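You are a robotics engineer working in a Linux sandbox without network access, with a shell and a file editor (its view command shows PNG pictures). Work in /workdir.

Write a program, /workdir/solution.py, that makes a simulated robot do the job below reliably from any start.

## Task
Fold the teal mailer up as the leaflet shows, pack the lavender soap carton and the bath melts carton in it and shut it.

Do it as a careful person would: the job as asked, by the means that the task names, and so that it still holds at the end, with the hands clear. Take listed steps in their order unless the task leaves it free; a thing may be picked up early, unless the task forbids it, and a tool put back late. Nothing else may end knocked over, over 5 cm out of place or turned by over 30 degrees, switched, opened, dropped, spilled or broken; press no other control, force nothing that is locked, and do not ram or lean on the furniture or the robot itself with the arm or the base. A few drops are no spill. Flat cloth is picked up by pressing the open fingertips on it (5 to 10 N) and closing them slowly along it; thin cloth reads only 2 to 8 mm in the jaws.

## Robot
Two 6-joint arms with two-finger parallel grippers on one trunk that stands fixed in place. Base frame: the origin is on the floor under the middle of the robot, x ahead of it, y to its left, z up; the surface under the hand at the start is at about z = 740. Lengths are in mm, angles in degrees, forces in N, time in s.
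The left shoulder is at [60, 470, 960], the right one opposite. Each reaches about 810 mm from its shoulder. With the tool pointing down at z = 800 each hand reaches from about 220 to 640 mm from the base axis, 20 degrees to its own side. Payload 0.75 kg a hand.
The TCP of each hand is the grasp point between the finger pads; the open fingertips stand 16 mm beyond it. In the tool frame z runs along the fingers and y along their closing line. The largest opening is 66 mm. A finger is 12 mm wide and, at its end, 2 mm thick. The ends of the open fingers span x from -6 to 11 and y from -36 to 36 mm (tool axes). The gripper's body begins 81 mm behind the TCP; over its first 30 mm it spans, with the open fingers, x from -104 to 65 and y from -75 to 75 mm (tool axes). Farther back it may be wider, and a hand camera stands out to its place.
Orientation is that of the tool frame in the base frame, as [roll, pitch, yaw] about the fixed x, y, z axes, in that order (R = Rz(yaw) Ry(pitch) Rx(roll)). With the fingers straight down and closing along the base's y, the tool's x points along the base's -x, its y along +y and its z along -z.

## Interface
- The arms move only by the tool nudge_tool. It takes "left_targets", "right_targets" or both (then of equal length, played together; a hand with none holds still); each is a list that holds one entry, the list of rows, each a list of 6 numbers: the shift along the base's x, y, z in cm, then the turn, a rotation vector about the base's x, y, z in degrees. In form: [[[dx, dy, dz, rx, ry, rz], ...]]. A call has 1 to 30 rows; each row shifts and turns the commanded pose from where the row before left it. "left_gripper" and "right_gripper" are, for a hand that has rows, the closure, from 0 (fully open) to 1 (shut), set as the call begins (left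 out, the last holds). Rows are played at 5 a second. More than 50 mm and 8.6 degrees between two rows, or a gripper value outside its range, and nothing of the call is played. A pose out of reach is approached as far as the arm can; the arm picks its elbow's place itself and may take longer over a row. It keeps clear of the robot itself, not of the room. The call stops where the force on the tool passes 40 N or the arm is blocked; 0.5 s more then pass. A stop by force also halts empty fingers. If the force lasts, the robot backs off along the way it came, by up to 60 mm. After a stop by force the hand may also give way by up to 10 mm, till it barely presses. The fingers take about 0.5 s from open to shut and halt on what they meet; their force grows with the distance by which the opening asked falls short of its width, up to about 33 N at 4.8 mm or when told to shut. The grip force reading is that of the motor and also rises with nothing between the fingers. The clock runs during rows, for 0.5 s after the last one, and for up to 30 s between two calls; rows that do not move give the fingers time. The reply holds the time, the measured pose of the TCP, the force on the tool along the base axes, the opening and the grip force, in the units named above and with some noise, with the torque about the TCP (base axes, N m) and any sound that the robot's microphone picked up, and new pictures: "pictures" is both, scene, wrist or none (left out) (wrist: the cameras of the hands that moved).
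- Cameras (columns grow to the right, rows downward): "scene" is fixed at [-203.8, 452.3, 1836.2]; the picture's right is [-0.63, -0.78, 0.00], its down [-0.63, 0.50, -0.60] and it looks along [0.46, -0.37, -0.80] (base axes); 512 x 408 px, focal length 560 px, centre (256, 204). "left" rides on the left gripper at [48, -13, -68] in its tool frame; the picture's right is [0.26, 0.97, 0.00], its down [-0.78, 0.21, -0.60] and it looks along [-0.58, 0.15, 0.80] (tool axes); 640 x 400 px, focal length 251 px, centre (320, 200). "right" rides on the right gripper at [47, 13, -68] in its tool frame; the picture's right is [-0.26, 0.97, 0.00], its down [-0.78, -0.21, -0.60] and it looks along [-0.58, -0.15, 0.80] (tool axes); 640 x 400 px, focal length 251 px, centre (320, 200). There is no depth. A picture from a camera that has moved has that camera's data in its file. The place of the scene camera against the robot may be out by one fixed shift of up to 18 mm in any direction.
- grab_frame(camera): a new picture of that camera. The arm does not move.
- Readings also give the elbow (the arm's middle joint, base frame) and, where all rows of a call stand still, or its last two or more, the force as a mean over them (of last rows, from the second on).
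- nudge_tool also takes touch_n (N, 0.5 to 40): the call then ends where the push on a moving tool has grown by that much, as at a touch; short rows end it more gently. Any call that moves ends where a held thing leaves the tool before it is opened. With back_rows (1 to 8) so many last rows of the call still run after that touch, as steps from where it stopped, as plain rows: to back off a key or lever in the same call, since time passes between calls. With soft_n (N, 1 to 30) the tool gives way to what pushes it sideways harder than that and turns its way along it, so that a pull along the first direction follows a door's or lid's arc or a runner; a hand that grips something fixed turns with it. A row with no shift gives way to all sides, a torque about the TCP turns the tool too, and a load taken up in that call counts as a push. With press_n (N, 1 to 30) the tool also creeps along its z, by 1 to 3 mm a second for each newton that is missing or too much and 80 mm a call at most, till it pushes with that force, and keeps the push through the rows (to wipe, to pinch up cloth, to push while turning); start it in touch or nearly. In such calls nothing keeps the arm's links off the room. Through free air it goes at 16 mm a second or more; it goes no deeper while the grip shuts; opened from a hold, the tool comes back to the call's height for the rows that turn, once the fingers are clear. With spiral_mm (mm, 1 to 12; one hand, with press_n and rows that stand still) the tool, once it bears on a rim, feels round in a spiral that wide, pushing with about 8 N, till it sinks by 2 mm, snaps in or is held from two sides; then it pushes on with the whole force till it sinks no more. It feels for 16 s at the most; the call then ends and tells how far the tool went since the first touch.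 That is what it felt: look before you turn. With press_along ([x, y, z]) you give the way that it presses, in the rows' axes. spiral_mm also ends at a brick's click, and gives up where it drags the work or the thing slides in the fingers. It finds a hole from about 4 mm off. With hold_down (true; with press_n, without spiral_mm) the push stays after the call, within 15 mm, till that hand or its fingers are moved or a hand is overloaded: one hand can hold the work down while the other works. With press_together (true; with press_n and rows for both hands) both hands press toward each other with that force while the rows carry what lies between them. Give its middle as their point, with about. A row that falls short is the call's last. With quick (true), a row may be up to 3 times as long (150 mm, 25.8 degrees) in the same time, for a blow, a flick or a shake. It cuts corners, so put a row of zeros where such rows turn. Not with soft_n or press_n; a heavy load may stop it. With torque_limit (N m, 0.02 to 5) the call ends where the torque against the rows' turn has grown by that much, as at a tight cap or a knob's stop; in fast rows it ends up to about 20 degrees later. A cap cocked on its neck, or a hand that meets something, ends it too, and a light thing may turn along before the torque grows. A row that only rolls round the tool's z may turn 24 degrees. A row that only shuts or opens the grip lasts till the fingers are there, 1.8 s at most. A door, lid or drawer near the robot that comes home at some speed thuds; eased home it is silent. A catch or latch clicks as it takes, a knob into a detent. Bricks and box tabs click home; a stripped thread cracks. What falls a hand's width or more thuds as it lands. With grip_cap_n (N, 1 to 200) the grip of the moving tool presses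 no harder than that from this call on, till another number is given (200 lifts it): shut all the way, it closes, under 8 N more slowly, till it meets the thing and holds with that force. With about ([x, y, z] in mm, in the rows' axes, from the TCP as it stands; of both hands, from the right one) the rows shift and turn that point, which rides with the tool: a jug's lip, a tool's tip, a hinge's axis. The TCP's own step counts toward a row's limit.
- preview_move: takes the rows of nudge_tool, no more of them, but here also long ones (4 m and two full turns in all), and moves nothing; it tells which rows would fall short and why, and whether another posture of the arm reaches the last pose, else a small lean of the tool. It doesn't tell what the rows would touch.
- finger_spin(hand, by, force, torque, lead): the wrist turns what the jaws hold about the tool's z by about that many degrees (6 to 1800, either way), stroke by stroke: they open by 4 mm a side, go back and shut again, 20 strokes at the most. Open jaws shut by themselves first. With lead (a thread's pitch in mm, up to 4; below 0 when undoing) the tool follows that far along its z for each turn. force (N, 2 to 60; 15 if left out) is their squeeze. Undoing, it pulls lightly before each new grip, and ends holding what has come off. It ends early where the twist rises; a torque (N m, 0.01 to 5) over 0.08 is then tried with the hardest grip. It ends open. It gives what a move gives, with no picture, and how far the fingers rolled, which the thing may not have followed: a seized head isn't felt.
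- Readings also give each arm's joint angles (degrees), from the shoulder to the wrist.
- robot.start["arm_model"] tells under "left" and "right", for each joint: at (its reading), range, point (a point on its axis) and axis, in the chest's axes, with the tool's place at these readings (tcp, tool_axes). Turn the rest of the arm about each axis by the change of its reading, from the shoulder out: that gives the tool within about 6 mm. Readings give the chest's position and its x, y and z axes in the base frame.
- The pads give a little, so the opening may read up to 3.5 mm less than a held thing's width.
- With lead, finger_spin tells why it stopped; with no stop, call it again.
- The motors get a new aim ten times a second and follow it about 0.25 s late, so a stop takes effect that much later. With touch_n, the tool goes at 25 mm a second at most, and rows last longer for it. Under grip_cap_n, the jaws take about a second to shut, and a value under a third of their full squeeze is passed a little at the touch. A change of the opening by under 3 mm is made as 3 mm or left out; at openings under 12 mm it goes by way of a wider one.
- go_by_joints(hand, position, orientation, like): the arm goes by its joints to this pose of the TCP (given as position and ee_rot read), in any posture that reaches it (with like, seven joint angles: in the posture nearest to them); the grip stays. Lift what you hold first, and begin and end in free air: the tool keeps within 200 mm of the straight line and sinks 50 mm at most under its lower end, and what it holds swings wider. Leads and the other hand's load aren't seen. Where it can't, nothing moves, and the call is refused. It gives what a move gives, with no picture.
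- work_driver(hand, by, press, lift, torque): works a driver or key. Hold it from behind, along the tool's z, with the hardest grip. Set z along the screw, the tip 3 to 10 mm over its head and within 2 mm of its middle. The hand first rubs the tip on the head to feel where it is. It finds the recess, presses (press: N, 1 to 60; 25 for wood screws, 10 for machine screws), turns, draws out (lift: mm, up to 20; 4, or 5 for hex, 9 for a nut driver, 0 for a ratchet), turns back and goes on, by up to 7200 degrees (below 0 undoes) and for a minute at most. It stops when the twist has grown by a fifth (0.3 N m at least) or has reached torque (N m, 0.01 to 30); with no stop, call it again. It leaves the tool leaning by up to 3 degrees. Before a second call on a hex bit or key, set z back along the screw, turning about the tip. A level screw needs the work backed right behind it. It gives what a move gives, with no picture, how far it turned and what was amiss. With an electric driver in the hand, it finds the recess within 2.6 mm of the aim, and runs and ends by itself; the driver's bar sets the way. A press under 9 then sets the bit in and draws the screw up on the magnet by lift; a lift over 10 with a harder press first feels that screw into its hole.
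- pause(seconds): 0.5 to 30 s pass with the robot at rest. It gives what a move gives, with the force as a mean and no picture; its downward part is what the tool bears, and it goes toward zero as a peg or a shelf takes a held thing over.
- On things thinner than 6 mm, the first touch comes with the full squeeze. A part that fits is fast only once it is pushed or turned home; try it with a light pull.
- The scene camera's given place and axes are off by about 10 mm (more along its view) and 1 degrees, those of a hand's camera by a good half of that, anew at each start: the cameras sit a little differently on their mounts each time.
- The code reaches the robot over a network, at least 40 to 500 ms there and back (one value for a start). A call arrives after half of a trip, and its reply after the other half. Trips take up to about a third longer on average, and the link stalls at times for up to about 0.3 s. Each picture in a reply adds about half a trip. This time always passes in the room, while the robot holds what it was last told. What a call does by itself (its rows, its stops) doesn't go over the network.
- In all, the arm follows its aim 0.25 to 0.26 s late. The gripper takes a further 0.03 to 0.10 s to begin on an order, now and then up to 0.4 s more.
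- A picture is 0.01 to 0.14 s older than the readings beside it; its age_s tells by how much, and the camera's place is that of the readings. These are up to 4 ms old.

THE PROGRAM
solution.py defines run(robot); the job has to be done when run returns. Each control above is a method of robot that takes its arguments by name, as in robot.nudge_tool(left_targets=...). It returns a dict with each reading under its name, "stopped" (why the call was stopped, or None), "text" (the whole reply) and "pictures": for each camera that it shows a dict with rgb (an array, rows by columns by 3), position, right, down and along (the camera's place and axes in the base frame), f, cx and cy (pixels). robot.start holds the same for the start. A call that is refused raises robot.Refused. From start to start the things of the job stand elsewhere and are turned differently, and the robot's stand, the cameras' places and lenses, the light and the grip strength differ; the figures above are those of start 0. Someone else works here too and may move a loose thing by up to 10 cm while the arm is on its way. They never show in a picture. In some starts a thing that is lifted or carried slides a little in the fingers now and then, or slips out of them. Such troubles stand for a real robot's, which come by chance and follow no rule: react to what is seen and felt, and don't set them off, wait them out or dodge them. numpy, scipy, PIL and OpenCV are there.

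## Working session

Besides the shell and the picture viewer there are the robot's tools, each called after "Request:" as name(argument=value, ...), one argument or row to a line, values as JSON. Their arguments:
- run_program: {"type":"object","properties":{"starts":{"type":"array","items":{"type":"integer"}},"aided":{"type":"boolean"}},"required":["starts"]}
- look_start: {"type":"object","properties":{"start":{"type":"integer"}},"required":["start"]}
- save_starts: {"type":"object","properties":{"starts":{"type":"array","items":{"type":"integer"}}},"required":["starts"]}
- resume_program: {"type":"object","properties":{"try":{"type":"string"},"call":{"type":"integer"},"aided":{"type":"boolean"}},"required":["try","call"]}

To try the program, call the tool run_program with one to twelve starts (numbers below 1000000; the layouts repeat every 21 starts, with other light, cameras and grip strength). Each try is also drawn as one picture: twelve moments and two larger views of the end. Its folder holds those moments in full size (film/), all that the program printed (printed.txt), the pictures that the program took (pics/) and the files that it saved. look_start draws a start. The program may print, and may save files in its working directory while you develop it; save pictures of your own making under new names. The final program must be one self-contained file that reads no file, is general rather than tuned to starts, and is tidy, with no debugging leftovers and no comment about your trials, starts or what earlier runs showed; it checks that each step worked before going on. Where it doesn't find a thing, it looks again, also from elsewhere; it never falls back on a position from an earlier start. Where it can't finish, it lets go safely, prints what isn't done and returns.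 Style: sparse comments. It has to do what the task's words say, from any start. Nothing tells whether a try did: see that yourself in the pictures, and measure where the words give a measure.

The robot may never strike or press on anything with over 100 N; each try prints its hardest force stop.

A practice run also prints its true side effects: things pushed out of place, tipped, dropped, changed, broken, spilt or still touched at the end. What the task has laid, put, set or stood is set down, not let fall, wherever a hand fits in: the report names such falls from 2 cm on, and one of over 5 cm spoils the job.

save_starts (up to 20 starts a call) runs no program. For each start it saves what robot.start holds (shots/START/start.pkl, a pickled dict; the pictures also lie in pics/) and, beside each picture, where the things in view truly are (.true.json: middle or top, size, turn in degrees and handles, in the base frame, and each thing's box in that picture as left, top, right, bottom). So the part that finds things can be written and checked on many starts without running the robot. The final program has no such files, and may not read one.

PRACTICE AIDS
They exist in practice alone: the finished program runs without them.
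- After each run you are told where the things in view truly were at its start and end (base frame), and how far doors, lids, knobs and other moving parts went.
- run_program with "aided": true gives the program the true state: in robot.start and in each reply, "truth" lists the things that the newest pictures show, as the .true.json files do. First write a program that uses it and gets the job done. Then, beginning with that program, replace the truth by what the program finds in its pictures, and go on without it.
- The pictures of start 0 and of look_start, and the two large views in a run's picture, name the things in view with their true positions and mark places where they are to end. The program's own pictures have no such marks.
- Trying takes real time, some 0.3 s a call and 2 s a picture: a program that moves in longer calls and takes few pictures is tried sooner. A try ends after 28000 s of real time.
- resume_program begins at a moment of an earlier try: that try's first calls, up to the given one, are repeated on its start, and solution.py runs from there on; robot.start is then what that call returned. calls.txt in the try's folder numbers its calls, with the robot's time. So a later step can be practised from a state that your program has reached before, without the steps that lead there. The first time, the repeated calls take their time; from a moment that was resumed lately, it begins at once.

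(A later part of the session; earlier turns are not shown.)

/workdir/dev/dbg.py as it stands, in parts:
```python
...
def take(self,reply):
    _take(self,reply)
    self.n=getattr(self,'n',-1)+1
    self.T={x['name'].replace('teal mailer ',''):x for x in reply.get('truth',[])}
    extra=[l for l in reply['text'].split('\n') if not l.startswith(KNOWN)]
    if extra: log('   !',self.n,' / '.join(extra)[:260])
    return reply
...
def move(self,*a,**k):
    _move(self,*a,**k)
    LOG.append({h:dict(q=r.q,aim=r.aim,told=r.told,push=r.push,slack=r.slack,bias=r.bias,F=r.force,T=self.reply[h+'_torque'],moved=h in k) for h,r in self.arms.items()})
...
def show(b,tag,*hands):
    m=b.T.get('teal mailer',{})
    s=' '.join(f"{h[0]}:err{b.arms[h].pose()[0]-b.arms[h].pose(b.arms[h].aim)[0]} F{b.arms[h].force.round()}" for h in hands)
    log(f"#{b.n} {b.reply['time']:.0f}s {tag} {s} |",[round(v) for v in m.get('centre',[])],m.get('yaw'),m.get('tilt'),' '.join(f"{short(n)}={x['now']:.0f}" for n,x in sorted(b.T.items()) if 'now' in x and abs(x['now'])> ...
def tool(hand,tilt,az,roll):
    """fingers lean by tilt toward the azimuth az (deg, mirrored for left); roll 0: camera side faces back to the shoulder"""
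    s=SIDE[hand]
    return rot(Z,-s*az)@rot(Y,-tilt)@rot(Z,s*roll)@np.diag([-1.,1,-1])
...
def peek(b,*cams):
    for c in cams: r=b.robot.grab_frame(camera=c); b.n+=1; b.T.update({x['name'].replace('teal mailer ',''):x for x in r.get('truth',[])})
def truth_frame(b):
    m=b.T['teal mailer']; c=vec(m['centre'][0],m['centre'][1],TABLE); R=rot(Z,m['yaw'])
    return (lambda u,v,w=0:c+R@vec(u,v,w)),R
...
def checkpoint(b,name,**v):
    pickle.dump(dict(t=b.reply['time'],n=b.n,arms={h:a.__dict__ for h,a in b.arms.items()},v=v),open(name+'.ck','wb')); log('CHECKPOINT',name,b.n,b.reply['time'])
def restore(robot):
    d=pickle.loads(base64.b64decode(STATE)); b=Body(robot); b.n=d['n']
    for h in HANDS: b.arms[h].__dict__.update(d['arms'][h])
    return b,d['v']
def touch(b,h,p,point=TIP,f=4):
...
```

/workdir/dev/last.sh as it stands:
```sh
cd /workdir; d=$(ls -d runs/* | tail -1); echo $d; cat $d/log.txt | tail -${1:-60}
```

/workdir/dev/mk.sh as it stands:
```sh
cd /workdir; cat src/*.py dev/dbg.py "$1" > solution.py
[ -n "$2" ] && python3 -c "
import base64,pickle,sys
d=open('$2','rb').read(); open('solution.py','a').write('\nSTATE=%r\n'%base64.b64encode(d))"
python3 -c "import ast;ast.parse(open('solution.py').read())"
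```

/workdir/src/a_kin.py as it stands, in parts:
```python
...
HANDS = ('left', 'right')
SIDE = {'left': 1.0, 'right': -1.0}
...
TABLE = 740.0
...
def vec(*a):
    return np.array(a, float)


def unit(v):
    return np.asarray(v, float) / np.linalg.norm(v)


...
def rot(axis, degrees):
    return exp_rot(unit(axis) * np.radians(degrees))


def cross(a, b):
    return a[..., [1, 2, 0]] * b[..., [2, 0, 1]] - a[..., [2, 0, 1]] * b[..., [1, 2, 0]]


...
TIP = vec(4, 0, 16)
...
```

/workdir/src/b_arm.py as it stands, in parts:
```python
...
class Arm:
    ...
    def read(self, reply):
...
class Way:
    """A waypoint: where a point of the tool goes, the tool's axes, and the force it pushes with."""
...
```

Request:
run_program(
  starts=[15],
  aided=true,
)

```text
start 15: the program ran to its end; ended at 67 s after 59 calls; force stops 0; side effects: gift box is still touched; picture: runs/013_start15/film.png
truly, at the start (base frame, mm): teal mailer middle [348.0, 19.0, 741.0], turned -96.0 degrees; lavender soap carton middle [535.0, 204.0, 749.0], turned 55.0 degrees; teal mailer inside top [352.0, 19.0, 743.0], turned -96.0 degrees; bath melts carton middle [442.0, -269.0, 749.0], turned -25.0 degrees; teal mailer right inner wall middle [327.0, -174.0, 741.0], turned to 0.0 degrees (shut 90.0, open 0.0); teal mailer right wall top middle [330.0, -140.0, 741.0], turned to 0.0 degrees (shut 90.0, open 0.0); teal mailer right outer wall middle [334.0, -105.0, 741.0], turned to -0.0 degrees (shut 90.0, open 0.0); teal mailer right front ear middle [249.0, -86.0, 741.0], turned to -0.0 degrees (shut 90.0, open 0.0); teal mailer right back ear middle [422.0, -105.0, 741.0], turned to 0.0 degrees (shut 90.0, open 0.0); teal mailer front wall middle [261.0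, 29.0, 741.0], turned to 0.0 degrees (shut 90.0, open 0.0); teal mailer right lid wing middle [510.0, -105.0, 741.0], turned to 0.0 degrees (shut 90.0, open 0.0); teal mailer back wall middle [436.0, 9.0, 741.0], turned to -0.0 degrees (shut 90.0, open 0.0); teal mailer lid middle [521.0, 0.0, 741.0], turned to -0.0 degrees (shut 90.0, open 0.0); teal mailer left front ear middle [275.0, 143.0, 741.0], turned to -0.0 degrees (shut 90.0, open 0.0); teal mailer left outer wall middle [362.0, 143.0, 741.0], turned to -0.0 degrees (shut 90.0, open 0.0)
truly, at the end (base frame, mm): teal mailer middle [349.0, 22.0, 741.0], turned -96.0 degrees; lavender soap carton middle [535.0, 204.0, 749.0], turned 55.0 degrees; teal mailer inside top [353.0, 21.0, 743.0], turned -96.0 degrees; bath melts carton middle [442.0, -269.0, 749.0], turned -25.0 degrees; teal mailer left outer wall middle [362.0, 146.0, 742.0], turned to 0.0 degrees (shut 90.0, open 0.0); teal mailer right inner wall middle [328.0, -169.0, 754.0], turned to 2.2 degrees (shut 90.0, open 0.0); teal mailer front wall middle [262.0, 31.0, 742.0], turned to 0.0 degrees (shut 90.0, open 0.0); teal mailer left front ear middle [275.0, 145.0, 742.0], turned to 0.0 degrees (shut 90.0, open 0.0); teal mailer back wall middle [436.0, 12.0, 741.0], turned to 0.0 degrees (shut 90.0, open 0.0); teal mailer left wall top middle [366.0, 181.0, 742.0], turned to -0.0 degrees (shut 90.0, open 0.0); teal mailer left back ear middle [447.0, 127.0, 742.0], turned to 0.0 degrees (shut 90.0, open 0.0); teal mailer right wall top middle [332.0, -137.0, 743.0], turned to 17.7 degrees (shut 90.0, open 0.0); teal mailer left inner wall middle [370.0, 215.0, 742.0], turned to -0.0 degrees (shut 90.0, open 0.0); teal mailer right outer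 wall middle [335.0, -103.0, 742.0], turned to 0.0 degrees (shut 90.0, open 0.0); teal mailer right back ear middle [423.0, -102.0, 742.0], turned to 0.0 degrees (shut 90.0, open 0.0); teal mailer right front ear middle [250.0, -83.0, 742.0], turned to 0.0 degrees (shut 90.0, open 0.0)
truly, parts that move: teal mailer right inner wall turns from 90 (shut) to 0 (open) degrees: 0 at the start, -0.5 to 14.2 on the way, 2.2 at the end; teal mailer right wall top turns from 90 (shut) to 0 (open) degrees: 0 at the start, -0.5 to 43.2 on the way, 17.7 at the end; teal mailer right outer wall turns from 90 (shut) to 0 (open) degrees: -0 at the start, -0 to 13.5 on the way, 0 at the end; teal mailer right front ear turns from 90 (shut) to 0 (open) degrees: -0 at the start, -0 to -0 on the way, 0 at the end; teal mailer right back ear turns from 90 (shut) to 0 (open) degrees: 0 at the start, 0 to 0 on the way, 0 at the end; teal mailer front wall turns from 90 (shut) to 0 (open) degrees: 0 at the start, 0 to 0 on the way, 0 at the end; teal mailer right lid wing turns from 90 (shut) to 0 (open) degrees: 0 at the start, 0 to 0 on the way, 0 at the end; teal mailer back wall turns from 90 (shut) to 0 (open) degrees: -0 at the start, -0 to -0 on the way, 0 at the end
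```

```bash
cd /workdir; sh dev/last.sh 40
```

```text
runs/013_start15
touch left 4:3.4/0 2:1.5/1 0:1.3/2 -1:1.3/4 [-0.3  0.8  1.3]
CHECKPOINT held 16 18.1
touch right 4:4.0/1 2:3.0/0 0:1.4/1 -1:1.0/5 [-1.5 -0.2  1. ]
#31 34s in 5 [225.1   0.1   0.7] r:err[ 0.1 -1.1  0.4] F[-4. -7.  3.] | [348, 19, 741] -96.0 0 
#32 38s up [176.6  -1.3  72.6] r:err[-1.1  2.3  0.7] F[-1. -3.  1.] | [349, 22, 741] -96.0 0 ROW=1
touch right 4:2.9/0 2:1.2/0 0:1.0/5 [-1.4 -1.2  1. ]
#43 47s in 15 [226.2   0.7   0.6] r:err[ 0.6 -2.3  0.2] F[-2. -8.  5.] | [349, 22, 741] -96.0 0 
#44 51s up [177.2  -1.6  71.7] r:err[-1.4  1.7 -0.3] F[-1. -3.  1.] | [349, 22, 741] -96.0 0 RIW=1 RWT=15
touch right 4:3.3/0 2:1.6/0 0:1.4/7 [-0.8  0.5  1.4]
#54 60s in 30 [222.3  -1.2   1. ] r:err[-1.1  1.9  0.7] F[-1. -1.  1.] | [349, 22, 741] -96.0 0 RIW=1 RWT=15
#55 64s up [179.9  -1.5  70.4] r:err[-1.6 -0.9 -1.6] F[-2. -2. -2.] | [349, 22, 741] -96.0 0 RIW=14 ROW=13 RWT=43
CHECKPOINT up 57 63.5
#58 66s off r:err[-1.7 -0.3 -0.3] F[ 2.  2. -2.] | [349, 22, 741] -96.0 0 RIW=2 RWT=18
#59 66s off r:err[-2.  -0.4 -0.3] F[ 2.  1. -1.] | [349, 22, 741] -96.0 0 RIW=2 RWT=18
```

```bash
cd /workdir; cat > dev/e9.py <<'E'
def main(robot):
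    b,v=restore(robot); peek(b,'scene')
    P,Rb=truth_frame(b); U=Rb[:,0]; a=b.arms['right']
    RR=tool('right',50,90,90)
    b.move(right=Way(P(240,0,80)),step=20)
    b.move(right=[Way(P(250,0,30),RR),Way(P(240,0,8))],grip={'right':0},step=15)
    b.move(right=[Way(P(205,0,8)),Way(P(190,0,25)),Way(P(150,0,35))],step=8); show(b,'a','right')
    def rel(u,z):
        b.move(right=Way(P(u,0,z)),step=8); show(b,f'at {u}','right')
        b.move(right=Way(P(200,0,15)),step=15); show(b,'rel','right')
        b.move(right=Way(P(150,0,15)),step=15)
    rel(130,35); rel(110,40); rel(93,45); peek(b,'scene','right'); rel(75,45); rel(60,38)
    b.move(right=Way(P(220,0,15)),step=15); show(b,'rel','right')
    for k in range(3): b.take(robot.pause(seconds=20)); show(b,'wait')
    checkpoint(b,'up2')
E
sh dev/mk.sh dev/e9.py runs/013_start15/up.ck; sed -n 55,59p runs/013_start15/calls.txt
```

```text
55 63.5 s nudge_tool
56 63.6 s grab_frame
57 63.8 s grab_frame
58 65.7 s nudge_tool
59 66.5 s nudge_tool
```

Request:
resume_program(
  try="runs/013_start15",
  call=57,
  aided=true,
)

```text
start 15: the program ran to its end; ended at 164 s after 25 calls; force stops 0; side effects: gift box is still touched; picture: runs/014_start15/film.png
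truly, at the start (base frame, mm): teal mailer middle [348.0, 19.0, 741.0], turned -96.0 degrees; lavender soap carton middle [535.0, 204.0, 749.0], turned 55.0 degrees; teal mailer inside top [352.0, 19.0, 743.0], turned -96.0 degrees; bath melts carton middle [442.0, -269.0, 749.0], turned -25.0 degrees; teal mailer right inner wall middle [327.0, -174.0, 741.0], turned to 0.0 degrees (shut 90.0, open 0.0); teal mailer right wall top middle [330.0, -140.0, 741.0], turned to 0.0 degrees (shut 90.0, open 0.0); teal mailer right outer wall middle [334.0, -105.0, 741.0], turned to -0.0 degrees (shut 90.0, open 0.0); teal mailer right front ear middle [249.0, -86.0, 741.0], turned to -0.0 degrees (shut 90.0, open 0.0); teal mailer right back ear middle [422.0, -105.0, 741.0], turned to 0.0 degrees (shut 90.0, open 0.0); teal mailer front wall middle [261.0, 29.0, 741.0], turned to 0.0 degrees (shut 90.0, open 0.0); teal mailer right lid wing middle [510.0, -105.0, 741.0], turned to 0.0 degrees (shut 90.0, open 0.0); teal mailer back wall middle [436.0, 9.0, 741.0], turned to -0.0 degrees (shut 90.0, open 0.0); teal mailer lid middle [521.0, 0.0, 741.0], turned to -0.0 degrees (shut 90.0, open 0.0); teal mailer left front ear middle [275.0, 143.0, 741.0], turned to -0.0 degrees (shut 90.0, open 0.0); teal mailer left outer wall middle [362.0, 143.0, 741.0], turned to -0.0 degrees (shut 90.0, open 0.0)
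truly, at the end (base frame, mm): teal mailer middle [356.0, 30.0, 741.0], turned -93.0 degrees; lavender soap carton middle [535.0, 204.0, 749.0], turned 55.0 degrees; teal mailer inside top [360.0, 30.0, 743.0], turned -93.0 degrees; bath melts carton middle [442.0, -269.0, 749.0], turned -25.0 degrees; teal mailer left outer wall middle [363.0, 155.0, 742.0], turned to 0.0 degrees (shut 90.0, open 0.0); teal mailer front wall middle [269.0, 35.0, 742.0], turned to 0.0 degrees (shut 90.0, open 0.0); teal mailer back wall middle [444.0, 25.0, 741.0], turned to -0.0 degrees (shut 90.0, open 0.0); teal mailer left back ear middle [449.0, 140.0, 742.0], turned to 0.0 degrees (shut 90.0, open 0.0); teal mailer right wall top middle [350.0, -95.0, 800.0], turned to 19.1 degrees (shut 90.0, open 0.0); teal mailer right inner wall middle [350.0, -100.0, 834.0], turned to 3.5 degrees (shut 90.0, open 0.0); teal mailer right outer wall middle [351.0, -79.0, 769.0], turned to 60.0 degrees (shut 90.0, open 0.0); teal mailer left inner wall middle [367.0, 224.0, 742.0], turned to -0.0 degrees (shut 90.0, open 0.0); teal mailer right front ear middle [264.0, -80.0, 742.0], turned to 0.0 degrees (shut 90.0, open 0.0); teal mailer right back ear middle [437.0, -89.0, 742.0], turned to 0.0 degrees (shut 90.0, open 0.0); teal mailer lid middle [531.0, 21.0, 741.0], turned to -0.0 degrees (shut 90.0, open 0.0); teal mailer left lid wing middle [536.0, 126.0, 742.0], turned to 0.0 degrees (shut 90.0, open 0.0)
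truly, parts that move: teal mailer right inner wall turns from 90 (shut) to 0 (open) degrees: 0 at the start, -0.5 to 14.2 on the way, 3.5 at the end; teal mailer right wall top turns from 90 (shut) to 0 (open) degrees: 0 at the start, -0.5 to 43.2 on the way, 19.1 at the end; teal mailer right outer wall turns from 90 (shut) to 0 (open) degrees: -0 at the start, -0 to 123.8 on the way, 60 at the end; teal mailer right front ear turns from 90 (shut) to 0 (open) degrees: -0 at the start, -0 to -0 on the way, 0 at the end; teal mailer right back ear turns from 90 (shut) to 0 (open) degrees: 0 at the start, 0 to 0 on the way, 0 at the end; teal mailer front wall turns from 90 (shut) to 0 (open) degrees: 0 at the start, 0 to 0 on the way, 0 at the end; teal mailer right lid wing turns from 90 (shut) to 0 (open) degrees: 0 at the start, 0 to 0 on the way, 0 at the end; teal mailer back wall turns from 90 (shut) to 0 (open) degrees: -0 at the start, -0 to -0 on the way, -0 at the end
```

```bash
cd /workdir; sh dev/last.sh 40
```

```text
runs/014_start15
   ! 0 taken
#61 71s a r:err[ 3.7 -3.6  1.1] F[-1. -4.  0.] | [351, 25, 741] -95.0 0 RIW=6 ROW=28 RWT=31
#62 72s at 130 r:err[ 13.9 -18.6  -2.5] F[ -4. -18.   8.] | [357, 31, 741] -93.0 0 RIW=5 ROW=25 RWT=36
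#63 74s rel r:err[-1.5 -0.7  0.4] F[1. 1. 1.] | [356, 31, 741] -93.0 0 RIW=4 ROW=10 RWT=19
#65 77s at 110 r:err[ 4.  -3.7 -0.3] F[ 1. -3. -1.] | [356, 31, 741] -93.0 0 RIW=4 ROW=58 RWT=19
#66 79s rel r:err[-1.3 -0.5 -0.1] F[1. 0. 1.] | [356, 31, 741] -93.0 0 RIW=4 ROW=25 RWT=19
#68 83s at 93 r:err[ 1.4 -3.7 -2.6] F[-0. -3. -3.] | [356, 31, 741] -93.0 0 RIW=4 ROW=79 RWT=19
#69 85s rel r:err[-1.8 -0.4 -0.1] F[ 0. -0.  0.] | [356, 31, 741] -93.0 0 RIW=4 ROW=36 RWT=19
#73 90s at 75 r:err[ 3.2 -3.   0.2] F[-1. -2.  0.] | [356, 31, 741] -93.0 0 RIW=4 ROW=104 RWT=19
#74 92s rel r:err[ 0.2 -1.   0.4] F[-0.  1.  2.] | [356, 31, 741] -93.0 0 RIW=4 ROW=49 RWT=19
#76 97s at 60 r:err[ 3.8 -4.7 -0.5] F[-2. -5.  2.] | [356, 31, 741] -93.0 0 RIW=4 ROW=124 RWT=19
#77 100s rel r:err[-0.8 -0.6  0.1] F[ 1.  1. -3.] | [356, 31, 741] -93.0 0 RIW=4 ROW=60 RWT=19
#79 103s rel r:err[-1.  -0.9 -0.1] F[ 2.  1. -2.] | [356, 31, 741] -93.0 0 RIW=4 ROW=60 RWT=19
#80 123s wait  | [356, 30, 741] -93.0 0 RIW=4 ROW=60 RWT=19
#81 144s wait  | [356, 30, 741] -93.0 0 RIW=4 ROW=60 RWT=19
#82 164s wait  | [356, 30, 741] -93.0 0 RIW=4 ROW=60 RWT=19
CHECKPOINT up2 82 164.4
```

```bash
cd /workdir; cat > dev/e10.py <<'E'
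def main(robot):
    b,v=restore(robot); peek(b,'scene')
    P,Rb=truth_frame(b); U=Rb[:,0]; a=b.arms['right']
    b.move(left=[Way(P(-50,0,30)),Way(P(-150,0,30))],step=15)
    pl=touch(b,'left',P(-150,0,3)); b.move(left=Way(pl,push=-14*Z))
    P,Rb=truth_frame(b)
    def arc(a,rad=48,off=4): r=np.radians(a); return Way(P(93+rad*np.cos(r)+off*np.sin(r),0,2.5+rad*np.sin(r)-off*np.cos(r)))
    b.move(right=arc(50),step=15)
    def rel(top,hold=0,f=0):
        b.move(right=[arc(x) for x in range(60,top+1,10)],step=10); show(b,f'at {top}','right')
        if f: b.move(right=Way(push=-f*Z)); show(b,'press','right')
        if hold: b.take(robot.pause(seconds=hold)); show(b,'held','right')
        b.move(right=[arc(x) for x in range(top,49,-10)],step=10); show(b,'rel','right')
    rel(130); rel(130,30); rel(130); rel(150)
    b.move(right=Way(R=tool('right',40,90,90))); rel(170); rel(180,0,5); rel(180,10,15); peek(b,'scene','right')
    checkpoint(b,'up3')
E
sh dev/mk.sh dev/e10.py runs/014_start15/up2.ck; tail -2 runs/014_start15/calls.txt
```

```text
81 143.8 s pause
82 164.4 s pause
```

Request:
resume_program(
  try="runs/014_start15",
  call=82,
  aided=true,
)

```text
start 15: the program ran to its end; ended at 240 s after 25 calls; force stops 1, the hardest at 40 N; side effects: gift box right side is still touched; gift box left side is still touched; picture: runs/015_start15/film.png
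truly, at the start (base frame, mm): teal mailer middle [348.0, 19.0, 741.0], turned -96.0 degrees; lavender soap carton middle [535.0, 204.0, 749.0], turned 55.0 degrees; teal mailer inside top [352.0, 19.0, 743.0], turned -96.0 degrees; bath melts carton middle [442.0, -269.0, 749.0], turned -25.0 degrees; teal mailer right inner wall middle [327.0, -174.0, 741.0], turned to 0.0 degrees (shut 90.0, open 0.0); teal mailer right wall top middle [330.0, -140.0, 741.0], turned to 0.0 degrees (shut 90.0, open 0.0); teal mailer right outer wall middle [334.0, -105.0, 741.0], turned to -0.0 degrees (shut 90.0, open 0.0); teal mailer right front ear middle [249.0, -86.0, 741.0], turned to -0.0 degrees (shut 90.0, open 0.0); teal mailer right back ear middle [422.0, -105.0, 741.0], turned to 0.0 degrees (shut 90.0, open 0.0); teal mailer front wall middle [261.0, 29.0, 741.0], turned to 0.0 degrees (shut 90.0, open 0.0); teal mailer right lid wing middle [510.0, -105.0, 741.0], turned to 0.0 degrees (shut 90.0, open 0.0); teal mailer back wall middle [436.0, 9.0, 741.0], turned to -0.0 degrees (shut 90.0, open 0.0); teal mailer lid middle [521.0, 0.0, 741.0], turned to -0.0 degrees (shut 90.0, open 0.0); teal mailer left front ear middle [275.0, 143.0, 741.0], turned to -0.0 degrees (shut 90.0, open 0.0); teal mailer left outer wall middle [362.0, 143.0, 741.0], turned to -0.0 degrees (shut 90.0, open 0.0)
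truly, at the end (base frame, mm): teal mailer middle [379.0, 43.0, 741.0], turned -88.0 degrees; lavender soap carton middle [533.0, 223.0, 749.0], turned 69.0 degrees; bath melts carton middle [442.0, -269.0, 749.0], turned -25.0 degrees; teal mailer left wall top middle [374.0, 203.0, 742.0], turned to 0.4 degrees (shut 90.0, open 0.0); teal mailer right outer wall middle [381.0, -25.0, 761.0], turned to 140.9 degrees (shut 90.0, open 0.0); teal mailer right wall top middle [380.0, 2.0, 782.0], turned to 19.0 degrees (shut 90.0, open 0.0); teal mailer left outer wall middle [375.0, 168.0, 741.0], turned to -0.0 degrees (shut 90.0, open 0.0); teal mailer left inner wall middle [373.0, 237.0, 742.0], turned to -0.0 degrees (shut 90.0, open 0.0); teal mailer right inner wall middle [379.0, 35.0, 792.0], turned to 3.4 degrees (shut 90.0, open 0.0); teal mailer left back ear middle [462.0, 161.0, 742.0], turned to 0.4 degrees (shut 90.0, open 0.0); teal mailer right front ear middle [296.0, -74.0, 742.0], turned to 0.0 degrees (shut 90.0, open 0.0); teal mailer right back ear middle [469.0, -69.0, 742.0], turned to 0.0 degrees (shut 90.0, open 0.0); teal mailer front wall middle [291.0, 41.0, 741.0], turned to 0.0 degrees (shut 90.0, open 0.0); teal mailer back wall middle [467.0, 46.0, 741.0], turned to -0.0 degrees (shut 90.0, open 0.0); teal mailer left lid wing middle [550.0, 154.0, 742.0], turned to 0.6 degrees (shut 90.0, open 0.0); teal mailer right lid wing middle [557.0, -57.0, 742.0], turned to 0.0 degrees (shut 90.0, open 0.0)
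truly, parts that move: teal mailer right inner wall turns from 90 (shut) to 0 (open) degrees: 0 at the start, 0 to 14.2 on the way, 3.4 at the end; teal mailer right wall top turns from 90 (shut) to 0 (open) degrees: 0 at the start, 0 to 43.2 on the way, 19 at the end; teal mailer right outer wall turns from 90 (shut) to 0 (open) degrees: -0 at the start, -0 to 142.8 on the way, 140.9 at the end; teal mailer right front ear turns from 90 (shut) to 0 (open) degrees: -0 at the start, -0 to -0 on the way, 0 at the end; teal mailer right back ear turns from 90 (shut) to 0 (open) degrees: 0 at the start, 0 to 0 on the way, 0 at the end; teal mailer front wall turns from 90 (shut) to 0 (open) degrees: 0 at the start, 0 to 0 on the way, 0 at the end; teal mailer right lid wing turns from 90 (shut) to 0 (open) degrees: 0 at the start, 0 to 0 on the way, 0 at the end; teal mailer back wall turns from 90 (shut) to 0 (open) degrees: -0 at the start, -0 to -0 on the way, -0 at the end
```

```bash
cd /workdir; sh dev/last.sh 40
```

```text
runs/015_start15
touch left 4:3.6/1 2:3.1/1 0:1.7/2 -1:1.3/5 [ 2.6 -0.8  1.3]
#94 180s at 130 r:err[ 2.8 -2.5  1.7] F[-2. -3.  2.] | [356, 30, 741] -93.0 0 RIW=4 ROW=125 RWT=19
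#95 183s rel r:err[-0.2 -0.9  1.3] F[0. 1. 1.] | [356, 30, 741] -93.0 0 RIW=4 ROW=64 RWT=19
#96 185s at 130 r:err[ 3.4 -2.3  0.9] F[-1. -3.  2.] | [356, 30, 742] -93.0 0 RIW=4 ROW=126 RWT=19
#97 216s held r:err[ 3.4 -0.9  0.3] F[-0. -2.  1.] | [356, 30, 741] -93.0 0 RIW=4 ROW=128 RWT=19
#98 218s rel r:err[-0.3 -1.4  0.2] F[1. 0. 2.] | [356, 30, 741] -93.0 0 RIW=4 ROW=75 RWT=19
#99 220s at 130 r:err[ 3.4 -3.2  0.4] F[-2. -4.  1.] | [356, 30, 741] -93.0 0 RIW=3 ROW=125 RWT=19
#100 223s rel r:err[ 0.6 -1.   0.9] F[-0.  0.  1.] | [356, 30, 741] -93.0 0 RIW=3 ROW=75 RWT=19
#101 225s at 150 r:err[ 4.5 -4.3  3.4] F[ -5. -10.   8.] | [357, 31, 741] -93.0 0 RIW=3 ROW=141 RWT=19
#102 228s rel r:err[ 0.6 -1.3 -0.1] F[0. 0. 1.] | [357, 31, 741] -93.0 0 RIW=3 ROW=78 RWT=19
#104 232s at 170 r:err[13.8 -3.6 17.8] F[ -7. -21.  23.] | [367, 37, 742] -91.0 0 RIW=3 ROW=143 RWT=19
#105 236s rel r:err[-0.3 -0.9  0.7] F[0. 1. 1.] | [367, 37, 741] -91.0 0 RIW=3 ROW=81 RWT=19
#106 239s at 180 r:err[14.7 -2.6 24.1] F[ -9. -24.  29.] | [378, 42, 741] -88.0 0 RIW=3 ROW=143 RWT=19
   ! 107 stops so far: 1, the hardest at 40 N / stopped in row 2 (right hand): the force on the tool passed its limit at 40 N (the readings are from after the stop); the commanded pose is now the measured one
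solution.py", line 336, in main
    b.move(right=Way(R=tool('right',40,90,90))); rel(170); rel(180,0,5); rel(180,10,15); peek(b,'scene','right')
                                                           ~~~^^^^^^^^^
  File "solution.py", line 332, in rel
    if f: b.move(right=Way(push=-f*Z)); show(b,'press','right')
          ~~~~~~^^^^^^^^^^^^^^^^^^^^^^
  File "solution.py", line 281, in move
    _move(self,*a,**k)
    ~~~~~^^^^^^^^^^^^^
  File "solution.py", line 244, in move
    raise Failed(reply['stopped'])
<run_path>.Failed: stopped in row 2 (right hand): the force on the tool passed its limit at 40 N (the readings are from after the stop); the commanded pose is now the measured one
```

```bash
cd /workdir; python3 - <<'E'
s=open('dev/e10.py').read()
i=s.index("    rel(130); rel(130,30)")
s=s[:i]+"""    rel(140); rel(140,5); rel(140,10); rel(140,15); rel(140,30); rel(140,30); rel(140,30); rel(140,30)
    b.move(right=Way(P(220,0,15)),step=15)
    for k in range(3): b.take(robot.pause(seconds=30)); show(b,'wait')
    checkpoint(b,'up3')
"""
open('dev/e10.py','w').write(s)
E
sh dev/mk.sh dev/e10.py runs/014_start15/up2.ck
```

```text
(no output)
```

Request:
resume_program(
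  try="runs/014_start15",
  call=82,
  aided=true,
)

```text
start 15: the program ran to its end; ended at 467 s after 38 calls; force stops 0; side effects: gift box left side is still touched; picture: runs/016_start15/film.png
truly, at the start (base frame, mm): teal mailer middle [348.0, 19.0, 741.0], turned -96.0 degrees; lavender soap carton middle [535.0, 204.0, 749.0], turned 55.0 degrees; teal mailer inside top [352.0, 19.0, 743.0], turned -96.0 degrees; bath melts carton middle [442.0, -269.0, 749.0], turned -25.0 degrees; teal mailer right inner wall middle [327.0, -174.0, 741.0], turned to 0.0 degrees (shut 90.0, open 0.0); teal mailer right wall top middle [330.0, -140.0, 741.0], turned to 0.0 degrees (shut 90.0, open 0.0); teal mailer right outer wall middle [334.0, -105.0, 741.0], turned to -0.0 degrees (shut 90.0, open 0.0); teal mailer right front ear middle [249.0, -86.0, 741.0], turned to -0.0 degrees (shut 90.0, open 0.0); teal mailer right back ear middle [422.0, -105.0, 741.0], turned to 0.0 degrees (shut 90.0, open 0.0); teal mailer front wall middle [261.0, 29.0, 741.0], turned to 0.0 degrees (shut 90.0, open 0.0); teal mailer right lid wing middle [510.0, -105.0, 741.0], turned to 0.0 degrees (shut 90.0, open 0.0); teal mailer back wall middle [436.0, 9.0, 741.0], turned to -0.0 degrees (shut 90.0, open 0.0); teal mailer lid middle [521.0, 0.0, 741.0], turned to -0.0 degrees (shut 90.0, open 0.0); teal mailer left front ear middle [275.0, 143.0, 741.0], turned to -0.0 degrees (shut 90.0, open 0.0); teal mailer left outer wall middle [362.0, 143.0, 741.0], turned to -0.0 degrees (shut 90.0, open 0.0)
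truly, at the end (base frame, mm): teal mailer middle [355.0, 30.0, 741.0], turned -93.0 degrees; lavender soap carton middle [535.0, 204.0, 749.0], turned 55.0 degrees; bath melts carton middle [442.0, -269.0, 749.0], turned -25.0 degrees; teal mailer left wall top middle [364.0, 190.0, 741.0], turned to 0.2 degrees (shut 90.0, open 0.0); teal mailer left outer wall middle [362.0, 155.0, 741.0], turned to -0.0 degrees (shut 90.0, open 0.0); teal mailer left inner wall middle [366.0, 224.0, 742.0], turned to -0.0 degrees (shut 90.0, open 0.0); teal mailer left back ear middle [448.0, 140.0, 742.0], turned to 0.5 degrees (shut 90.0, open 0.0); teal mailer right outer wall middle [350.0, -67.0, 773.0], turned to 82.3 degrees (shut 90.0, open 0.0); teal mailer right wall top middle [350.0, -71.0, 807.0], turned to 19.0 degrees (shut 90.0, open 0.0); teal mailer right back ear middle [436.0, -89.0, 742.0], turned to 0.0 degrees (shut 90.0, open 0.0); teal mailer right front ear middle [263.0, -80.0, 742.0], turned to -0.0 degrees (shut 90.0, open 0.0); teal mailer right inner wall middle [350.0, -62.0, 841.0], turned to 3.4 degrees (shut 90.0, open 0.0); teal mailer back wall middle [444.0, 25.0, 741.0], turned to -0.0 degrees (shut 90.0, open 0.0); teal mailer front wall middle [268.0, 35.0, 742.0], turned to 0.0 degrees (shut 90.0, open 0.0); teal mailer left lid wing middle [536.0, 126.0, 742.0], turned to 0.4 degrees (shut 90.0, open 0.0); teal mailer right lid wing middle [524.0, -84.0, 742.0], turned to 0.0 degrees (shut 90.0, open 0.0)
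truly, parts that move: teal mailer right inner wall turns from 90 (shut) to 0 (open) degrees: 0 at the start, 0 to 3.5 on the way, 3.4 at the end; teal mailer right wall top turns from 90 (shut) to 0 (open) degrees: 0 at the start, 0 to 19.1 on the way, 19 at the end; teal mailer right outer wall turns from 90 (shut) to 0 (open) degrees: -0 at the start, -0 to 138.4 on the way, 82.3 at the end; teal mailer right front ear turns from 90 (shut) to 0 (open) degrees: -0 at the start, -0 to -0 on the way, -0 at the end; teal mailer right back ear turns from 90 (shut) to 0 (open) degrees: 0 at the start, 0 to 0 on the way, 0 at the end; teal mailer front wall turns from 90 (shut) to 0 (open) degrees: 0 at the start, 0 to 0 on the way, 0 at the end; teal mailer right lid wing turns from 90 (shut) to 0 (open) degrees: 0 at the start, 0 to 0 on the way, 0 at the end; teal mailer back wall turns from 90 (shut) to 0 (open) degrees: -0 at the start, -0 to -0 on the way, -0 at the end
```

```bash
cd /workdir; sh dev/last.sh 40 | sed 's/r:err.*|//'
```

```text
runs/016_start15
touch left 4:4.7/-0 2:2.4/1 0:1.4/3 -1:1.6/4 [ 2.  -2.3  1.6]
#94 180s at 140  [355, 31, 741] -93.0 0 RIW=4 ROW=136 RWT=19
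#95 183s rel  [355, 31, 741] -93.0 0 RIW=4 ROW=68 RWT=19
#96 185s at 140  [355, 31, 741] -93.0 0 RIW=4 ROW=136 RWT=19
#97 191s held  [355, 31, 741] -93.0 0 RIW=4 ROW=137 RWT=19
#98 194s rel  [355, 31, 741] -93.0 0 RIW=4 ROW=80 RWT=19
#99 196s at 140  [355, 31, 741] -93.0 0 RIW=4 ROW=136 RWT=19
#100 207s held  [355, 31, 741] -93.0 0 RIW=4 ROW=137 RWT=19
#101 209s rel  [355, 31, 741] -93.0 0 RIW=4 ROW=82 RWT=19
#102 212s at 140  [355, 31, 741] -93.0 0 RIW=4 ROW=136 RWT=19
#103 227s held  [355, 30, 741] -93.0 0 RIW=3 ROW=138 RWT=19
#104 230s rel  [355, 30, 741] -93.0 0 RIW=3 ROW=82 RWT=19
#105 232s at 140  [355, 30, 741] -93.0 0 RIW=3 ROW=136 RWT=19
#106 263s held  [355, 30, 741] -93.0 0 RIW=3 ROW=138 RWT=19
#107 266s rel  [355, 30, 741] -93.0 0 RIW=3 ROW=82 RWT=19
#108 268s at 140  [355, 30, 741] -93.0 0 RIW=3 ROW=136 RWT=19
#109 299s held  [355, 30, 741] -93.0 0 RIW=3 ROW=138 RWT=19
#110 301s rel  [355, 30, 741] -93.0 0 RIW=3 ROW=82 RWT=19
#111 304s at 140  [355, 30, 741] -93.0 0 RIW=3 ROW=135 RWT=19
#112 334s held  [355, 30, 741] -93.0 0 RIW=3 ROW=138 RWT=19
#113 337s rel  [355, 30, 741] -93.0 0 RIW=3 ROW=82 RWT=19
#114 339s at 140  [355, 30, 741] -93.0 0 RIW=3 ROW=136 RWT=19
#115 370s held  [355, 30, 741] -93.0 0 RIW=3 ROW=138 RWT=19
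#116 372s rel  [355, 30, 741] -93.0 0 RIW=3 ROW=82 RWT=19
#118 406s wait  | [355, 30, 741] -93.0 0 RIW=3 ROW=82 RWT=19
#119 436s wait  | [355, 30, 741] -93.0 0 RIW=3 ROW=82 RWT=19
#120 467s wait  | [355, 30, 741] -93.0 0 RIW=3 ROW=82 RWT=19
CHECKPOINT up3 120 466.7
```

```bash
cd /workdir; cat > src/c_box.py <<'E'


# ---------------------------------------------------------------- the mailer
# Box frame: u to the right, v toward the lid, w up from the table. Outlines are those of the flat blank.

CARD = 2.8


def both(half):
    return half + [(-u, v) for u, v in half[::-1] if u]


def blank():
    """Each panel's parent, a point and the axis of its crease, and its outline."""
    panels = {
        'base': (None, (0, 0), X, both([(93.2, -56.3), (93.2, 56.3)])),
        'front': ('base', (0, -56.3), -X, both([(0, -109), (7.5, -112), (11, -119), (91, -119), (91, -56.3)])),
        'back': ('base', (0, 56.3), X, both([(91, 56.3), (91, 119.5)])),
        'lid': ('back', (0, 119.5), X, both([(82.2, 119.5), (82.2, 229.3)])),
        'tuck': ('lid', (0, 229.3), X, both([(77, 229.3), (76.5, 265), (75, 273), (71, 279), (65, 283.3), (57, 285)]))}
    ear = [(90, 59.5), (139, 59.5), (142, 62.5), (142, 101.8), (118, 115.2), (90, 117.5)]
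    wing = [(82.2, 122.5), (91, 124.2), (100, 128), (108, 133.5), (116, 141), (128, 156), (136, 170), (136, 203), (82.2, 223)]
    for hand in HANDS:
        s = -SIDE[hand]
        for name, parent, crease, outline in (
                ('outer', 'base', 93.2, [(93.2, -57.3), (156.3, -57.3), (156.3, 57.3), (93.2, 57.3)]),
                ('top', hand + ' outer', 156.3, [(156.3, -53.2), (163.2, -53.2), (163.2, 53.2), (156.3, 53.2)]),
                ('inner', hand + ' top', 163.2, [(163.2, -53), (225, -50), (225, 50), (163.2, 53)]),
                ('front ear', 'front', 90, [(u, -v) for u, v in ear[::-1]]),
                ('back ear', 'back', 90, ear),
                ('wing', 'lid', 82.2, wing)):
            panels[f'{hand} {name}'] = parent, (s * crease, 0), -s * Y, [(s * u, v) for u, v in outline[::int(s)]]
    return {n: (parent, vec(*at, CARD / 2), axis, np.array(outline, float)) for n, (parent, at, axis, outline) in panels.items()}


PANELS = blank()


class Mailer:
    """Where the mailer lies and how far each crease is folded."""

    def __init__(self, x, y, yaw, folds=()):
        self.x, self.y, self.yaw = x, y, yaw
        self.folds = {**dict.fromkeys(PANELS, 0.0), **dict(folds)}
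        self.R = rot(Z, yaw)
        self.U, self.V = self.R[:, 0], self.R[:, 1]

    def folded(self, folds):
        return Mailer(self.x, self.y, self.yaw, {**self.folds, **folds})

    def frame(self, panel):
        parent, at, axis, _ = PANELS[panel]
        if parent is None:
            return vec(self.x, self.y, TABLE), self.R
        p, R = self.frame(parent)
        turned = R @ rot(axis, self.folds[panel])
        return p + (R - turned) @ at, turned

    def at(self, u, v, w=0.0, panel='base'):
        p, R = self.frame(panel)
        return p + R @ vec(u, v, w)


def aim_tool(along, camera):
    """Tool axes with the fingers along that way and the camera's side as near as can be to the other."""
    z = unit(along)
    x = unit(camera - z * (z @ camera))
    return np.column_stack([x, cross(z, x), z])


def finger(R, toward, width):
    """Tip of the finger that stands on that side of the tool."""
    return TIP + Y * np.sign(R[:, 1] @ toward) * width / 2
E
cat >> dev/dbg.py <<'E'
NAMES={'front':'front wall','back':'back wall','lid':'lid','tuck':'tuck flap'}
for h in HANDS: NAMES.update({f'{h} outer':f'{h} outer wall',f'{h} top':f'{h} wall top',f'{h} inner':f'{h} inner wall',f'{h} front ear':f'{h} front ear',f'{h} back ear':f'{h} back ear',f'{h} wing':f'{h} lid wing'})
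def truth_box(b):
    m=b.T['teal mailer']
    return Mailer(m['centre'][0],m['centre'][1],m['yaw'],{k:b.T[n]['now'] for k,n in NAMES.items() if n in b.T})
E
cat > dev/e11.py <<'E'
def main(robot):
    b,v=restore(robot); peek(b,'scene')
    m=truth_box(b); U,V=m.U,m.V; a=b.arms['right']
    def R(t): return aim_tool(-U*np.sin(np.radians(t))-Z*np.cos(np.radians(t)),-V)
    def way(g,t,w,a1=90):
        p=m.folded({'right outer':a1,'right top':g/2,'right inner':g/2}).at(198,0,-1,'right inner')
        return Way(p,R(t),point=finger(R(t),Z-U,w))
    b.move(right=[Way(m.at(200,0,70)),way(20,60,56,50)],grip={'right':56},step=15); show(b,'start','right')
    b.move(right=[way(20,60,56,70),way(25,60,56,90),way(45,60,56),way(70,52,56),way(90,42,56)],step=10); show(b,'90','right')
    for g,t,w in((110,33,49),(130,24,40),(145,17,31),(158,11,23),(170,5,16),(180,0,8),(180,0,0)):
        wy=way(g,t,max(w,9.7)); b.move(right=wy,grip={'right':w},step=6); show(b,f'{g} w={a.width}','right')
        if g in(130,170): peek(b,'right','scene')
    peek(b,'right','scene')
    b.move(right=Way(),grip={'right':40}); show(b,'open','right')
    b.move(right=Way(m.at(100,0,110)),step=15); show(b,'up','right'); peek(b,'right','scene')
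    checkpoint(b,'rolled')
E
sh dev/mk.sh dev/e11.py runs/014_start15/up2.ck
```

```text
(no output)
```

Request:
resume_program(
  try="runs/014_start15",
  call=82,
  aided=true,
)

```text
start 15: the program ran to its end; ended at 182 s after 20 calls; force stops 0; side effects: gift box is still touched; gift box right inner is still touched; picture: runs/017_start15/film.png
truly, at the start (base frame, mm): teal mailer middle [348.0, 19.0, 741.0], turned -96.0 degrees; lavender soap carton middle [535.0, 204.0, 749.0], turned 55.0 degrees; teal mailer inside top [352.0, 19.0, 743.0], turned -96.0 degrees; bath melts carton middle [442.0, -269.0, 749.0], turned -25.0 degrees; teal mailer right inner wall middle [327.0, -174.0, 741.0], turned to 0.0 degrees (shut 90.0, open 0.0); teal mailer right wall top middle [330.0, -140.0, 741.0], turned to 0.0 degrees (shut 90.0, open 0.0); teal mailer right outer wall middle [334.0, -105.0, 741.0], turned to -0.0 degrees (shut 90.0, open 0.0); teal mailer right front ear middle [249.0, -86.0, 741.0], turned to -0.0 degrees (shut 90.0, open 0.0); teal mailer right back ear middle [422.0, -105.0, 741.0], turned to 0.0 degrees (shut 90.0, open 0.0); teal mailer front wall middle [261.0, 29.0, 741.0], turned to 0.0 degrees (shut 90.0, open 0.0); teal mailer right lid wing middle [510.0, -105.0, 741.0], turned to 0.0 degrees (shut 90.0, open 0.0); teal mailer back wall middle [436.0, 9.0, 741.0], turned to -0.0 degrees (shut 90.0, open 0.0); teal mailer lid middle [521.0, 0.0, 741.0], turned to -0.0 degrees (shut 90.0, open 0.0); teal mailer left front ear middle [275.0, 143.0, 741.0], turned to -0.0 degrees (shut 90.0, open 0.0); teal mailer left outer wall middle [362.0, 143.0, 741.0], turned to -0.0 degrees (shut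 90.0, open 0.0)
truly, at the end (base frame, mm): teal mailer middle [356.0, 30.0, 741.0], turned -93.0 degrees; lavender soap carton middle [535.0, 204.0, 749.0], turned 55.0 degrees; teal mailer inside top [360.0, 30.0, 743.0], turned -93.0 degrees; bath melts carton middle [442.0, -269.0, 749.0], turned -25.0 degrees; teal mailer right inner wall middle [352.0, -48.0, 840.0], turned to 3.2 degrees (shut 90.0, open 0.0); teal mailer right wall top middle [352.0, -61.0, 808.0], turned to 18.9 degrees (shut 90.0, open 0.0); teal mailer left outer wall middle [363.0, 155.0, 742.0], turned to 0.0 degrees (shut 90.0, open 0.0); teal mailer right outer wall middle [352.0, -63.0, 773.0], turned to 90.6 degrees (shut 90.0, open 0.0); teal mailer front wall middle [269.0, 35.0, 742.0], turned to 0.0 degrees (shut 90.0, open 0.0); teal mailer back wall middle [444.0, 25.0, 742.0], turned to 0.0 degrees (shut 90.0, open 0.0); teal mailer left front ear middle [276.0, 149.0, 742.0], turned to 0.0 degrees (shut 90.0, open 0.0); teal mailer left back ear middle [449.0, 140.0, 742.0], turned to 0.0 degrees (shut 90.0, open 0.0); teal mailer right back ear middle [437.0, -89.0, 742.0], turned to 0.0 degrees (shut 90.0, open 0.0); teal mailer right front ear middle [264.0, -80.0, 742.0], turned to 0.0 degrees (shut 90.0, open 0.0); teal mailer lid middle [531.0, 21.0, 742.0], turned to -0.0 degrees (shut 90.0, open 0.0); teal mailer left lid wing middle [536.0, 126.0, 742.0], turned to 0.0 degrees (shut 90.0, open 0.0)
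truly, parts that move: teal mailer right inner wall turns from 90 (shut) to 0 (open) degrees: 0 at the start, 0 to 4.9 on the way, 3.2 at the end; teal mailer right wall top turns from 90 (shut) to 0 (open) degrees: 0 at the start, 0 to 24.1 on the way, 18.9 at the end; teal mailer right outer wall turns from 90 (shut) to 0 (open) degrees: -0 at the start, -0 to 136.3 on the way, 90.6 at the end; teal mailer right front ear turns from 90 (shut) to 0 (open) degrees: -0 at the start, -0 to -0 on the way, 0 at the end; teal mailer right back ear turns from 90 (shut) to 0 (open) degrees: 0 at the start, 0 to 0 on the way, 0 at the end; teal mailer front wall turns from 90 (shut) to 0 (open) degrees: 0 at the start, 0 to 0 on the way, 0 at the end; teal mailer right lid wing turns from 90 (shut) to 0 (open) degrees: 0 at the start, 0 to 0 on the way, 0 at the end; teal mailer back wall turns from 90 (shut) to 0 (open) degrees: -0 at the start, -0 to -0 on the way, 0 at the end
```

```bash
cd /workdir; sh dev/last.sh 40
```

```text
runs/017_start15
#84 167s start r:err[ 0.6 -0.8  0.2] F[-2. -1.  2.] | [356, 30, 741] -93.0 0 RIW=4 ROW=60 RWT=19
#85 170s 90 r:err[1.7 0.9 3.9] F[-0. -0. -1.] | [356, 30, 741] -93.0 0 RIW=5 ROW=113 RWT=24
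#86 172s 110 w=49.0 r:err[1.  1.7 4.1] F[-2. -2.  2.] | [356, 30, 741] -93.0 0 RIW=5 ROW=122 RWT=24
#87 173s 130 w=40.0 r:err[0.7 2.3 4.4] F[-2. -3.  2.] | [356, 30, 741] -93.0 0 RIW=4 ROW=130 RWT=20
#90 174s 145 w=31.1 r:err[1.1 1.3 3. ] F[-3. -4.  2.] | [356, 30, 741] -93.0 0 RIW=4 ROW=131 RWT=20
#91 175s 158 w=23.0 r:err[1.2 1.  3. ] F[-2. -4.  1.] | [356, 30, 741] -93.0 0 RIW=4 ROW=129 RWT=20
#92 176s 170 w=16.1 r:err[ 1.2 -0.2  2.1] F[-1. -4.  2.] | [356, 30, 741] -93.0 0 RIW=4 ROW=124 RWT=20
#95 178s 180 w=7.8 r:err[1.1 0.2 2.4] F[-2. -4.  2.] | [356, 30, 741] -93.0 0 RIW=4 ROW=116 RWT=20
#96 179s 180 w=0.0 r:err[ 0.8 -0.1  2. ] F[-2. -4.  1.] | [356, 30, 741] -93.0 0 RIW=3 ROW=110 RWT=19
#99 180s open r:err[ 0.9 -0.3  1.2] F[-1. -3.  1.] | [356, 30, 741] -93.0 0 RIW=3 ROW=136 RWT=19
#100 182s up r:err[-0.5  0.8  0.4] F[-0. -1. -2.] | [356, 30, 741] -93.0 0 RIW=3 ROW=91 RWT=19
CHECKPOINT rolled 102 181.8
```

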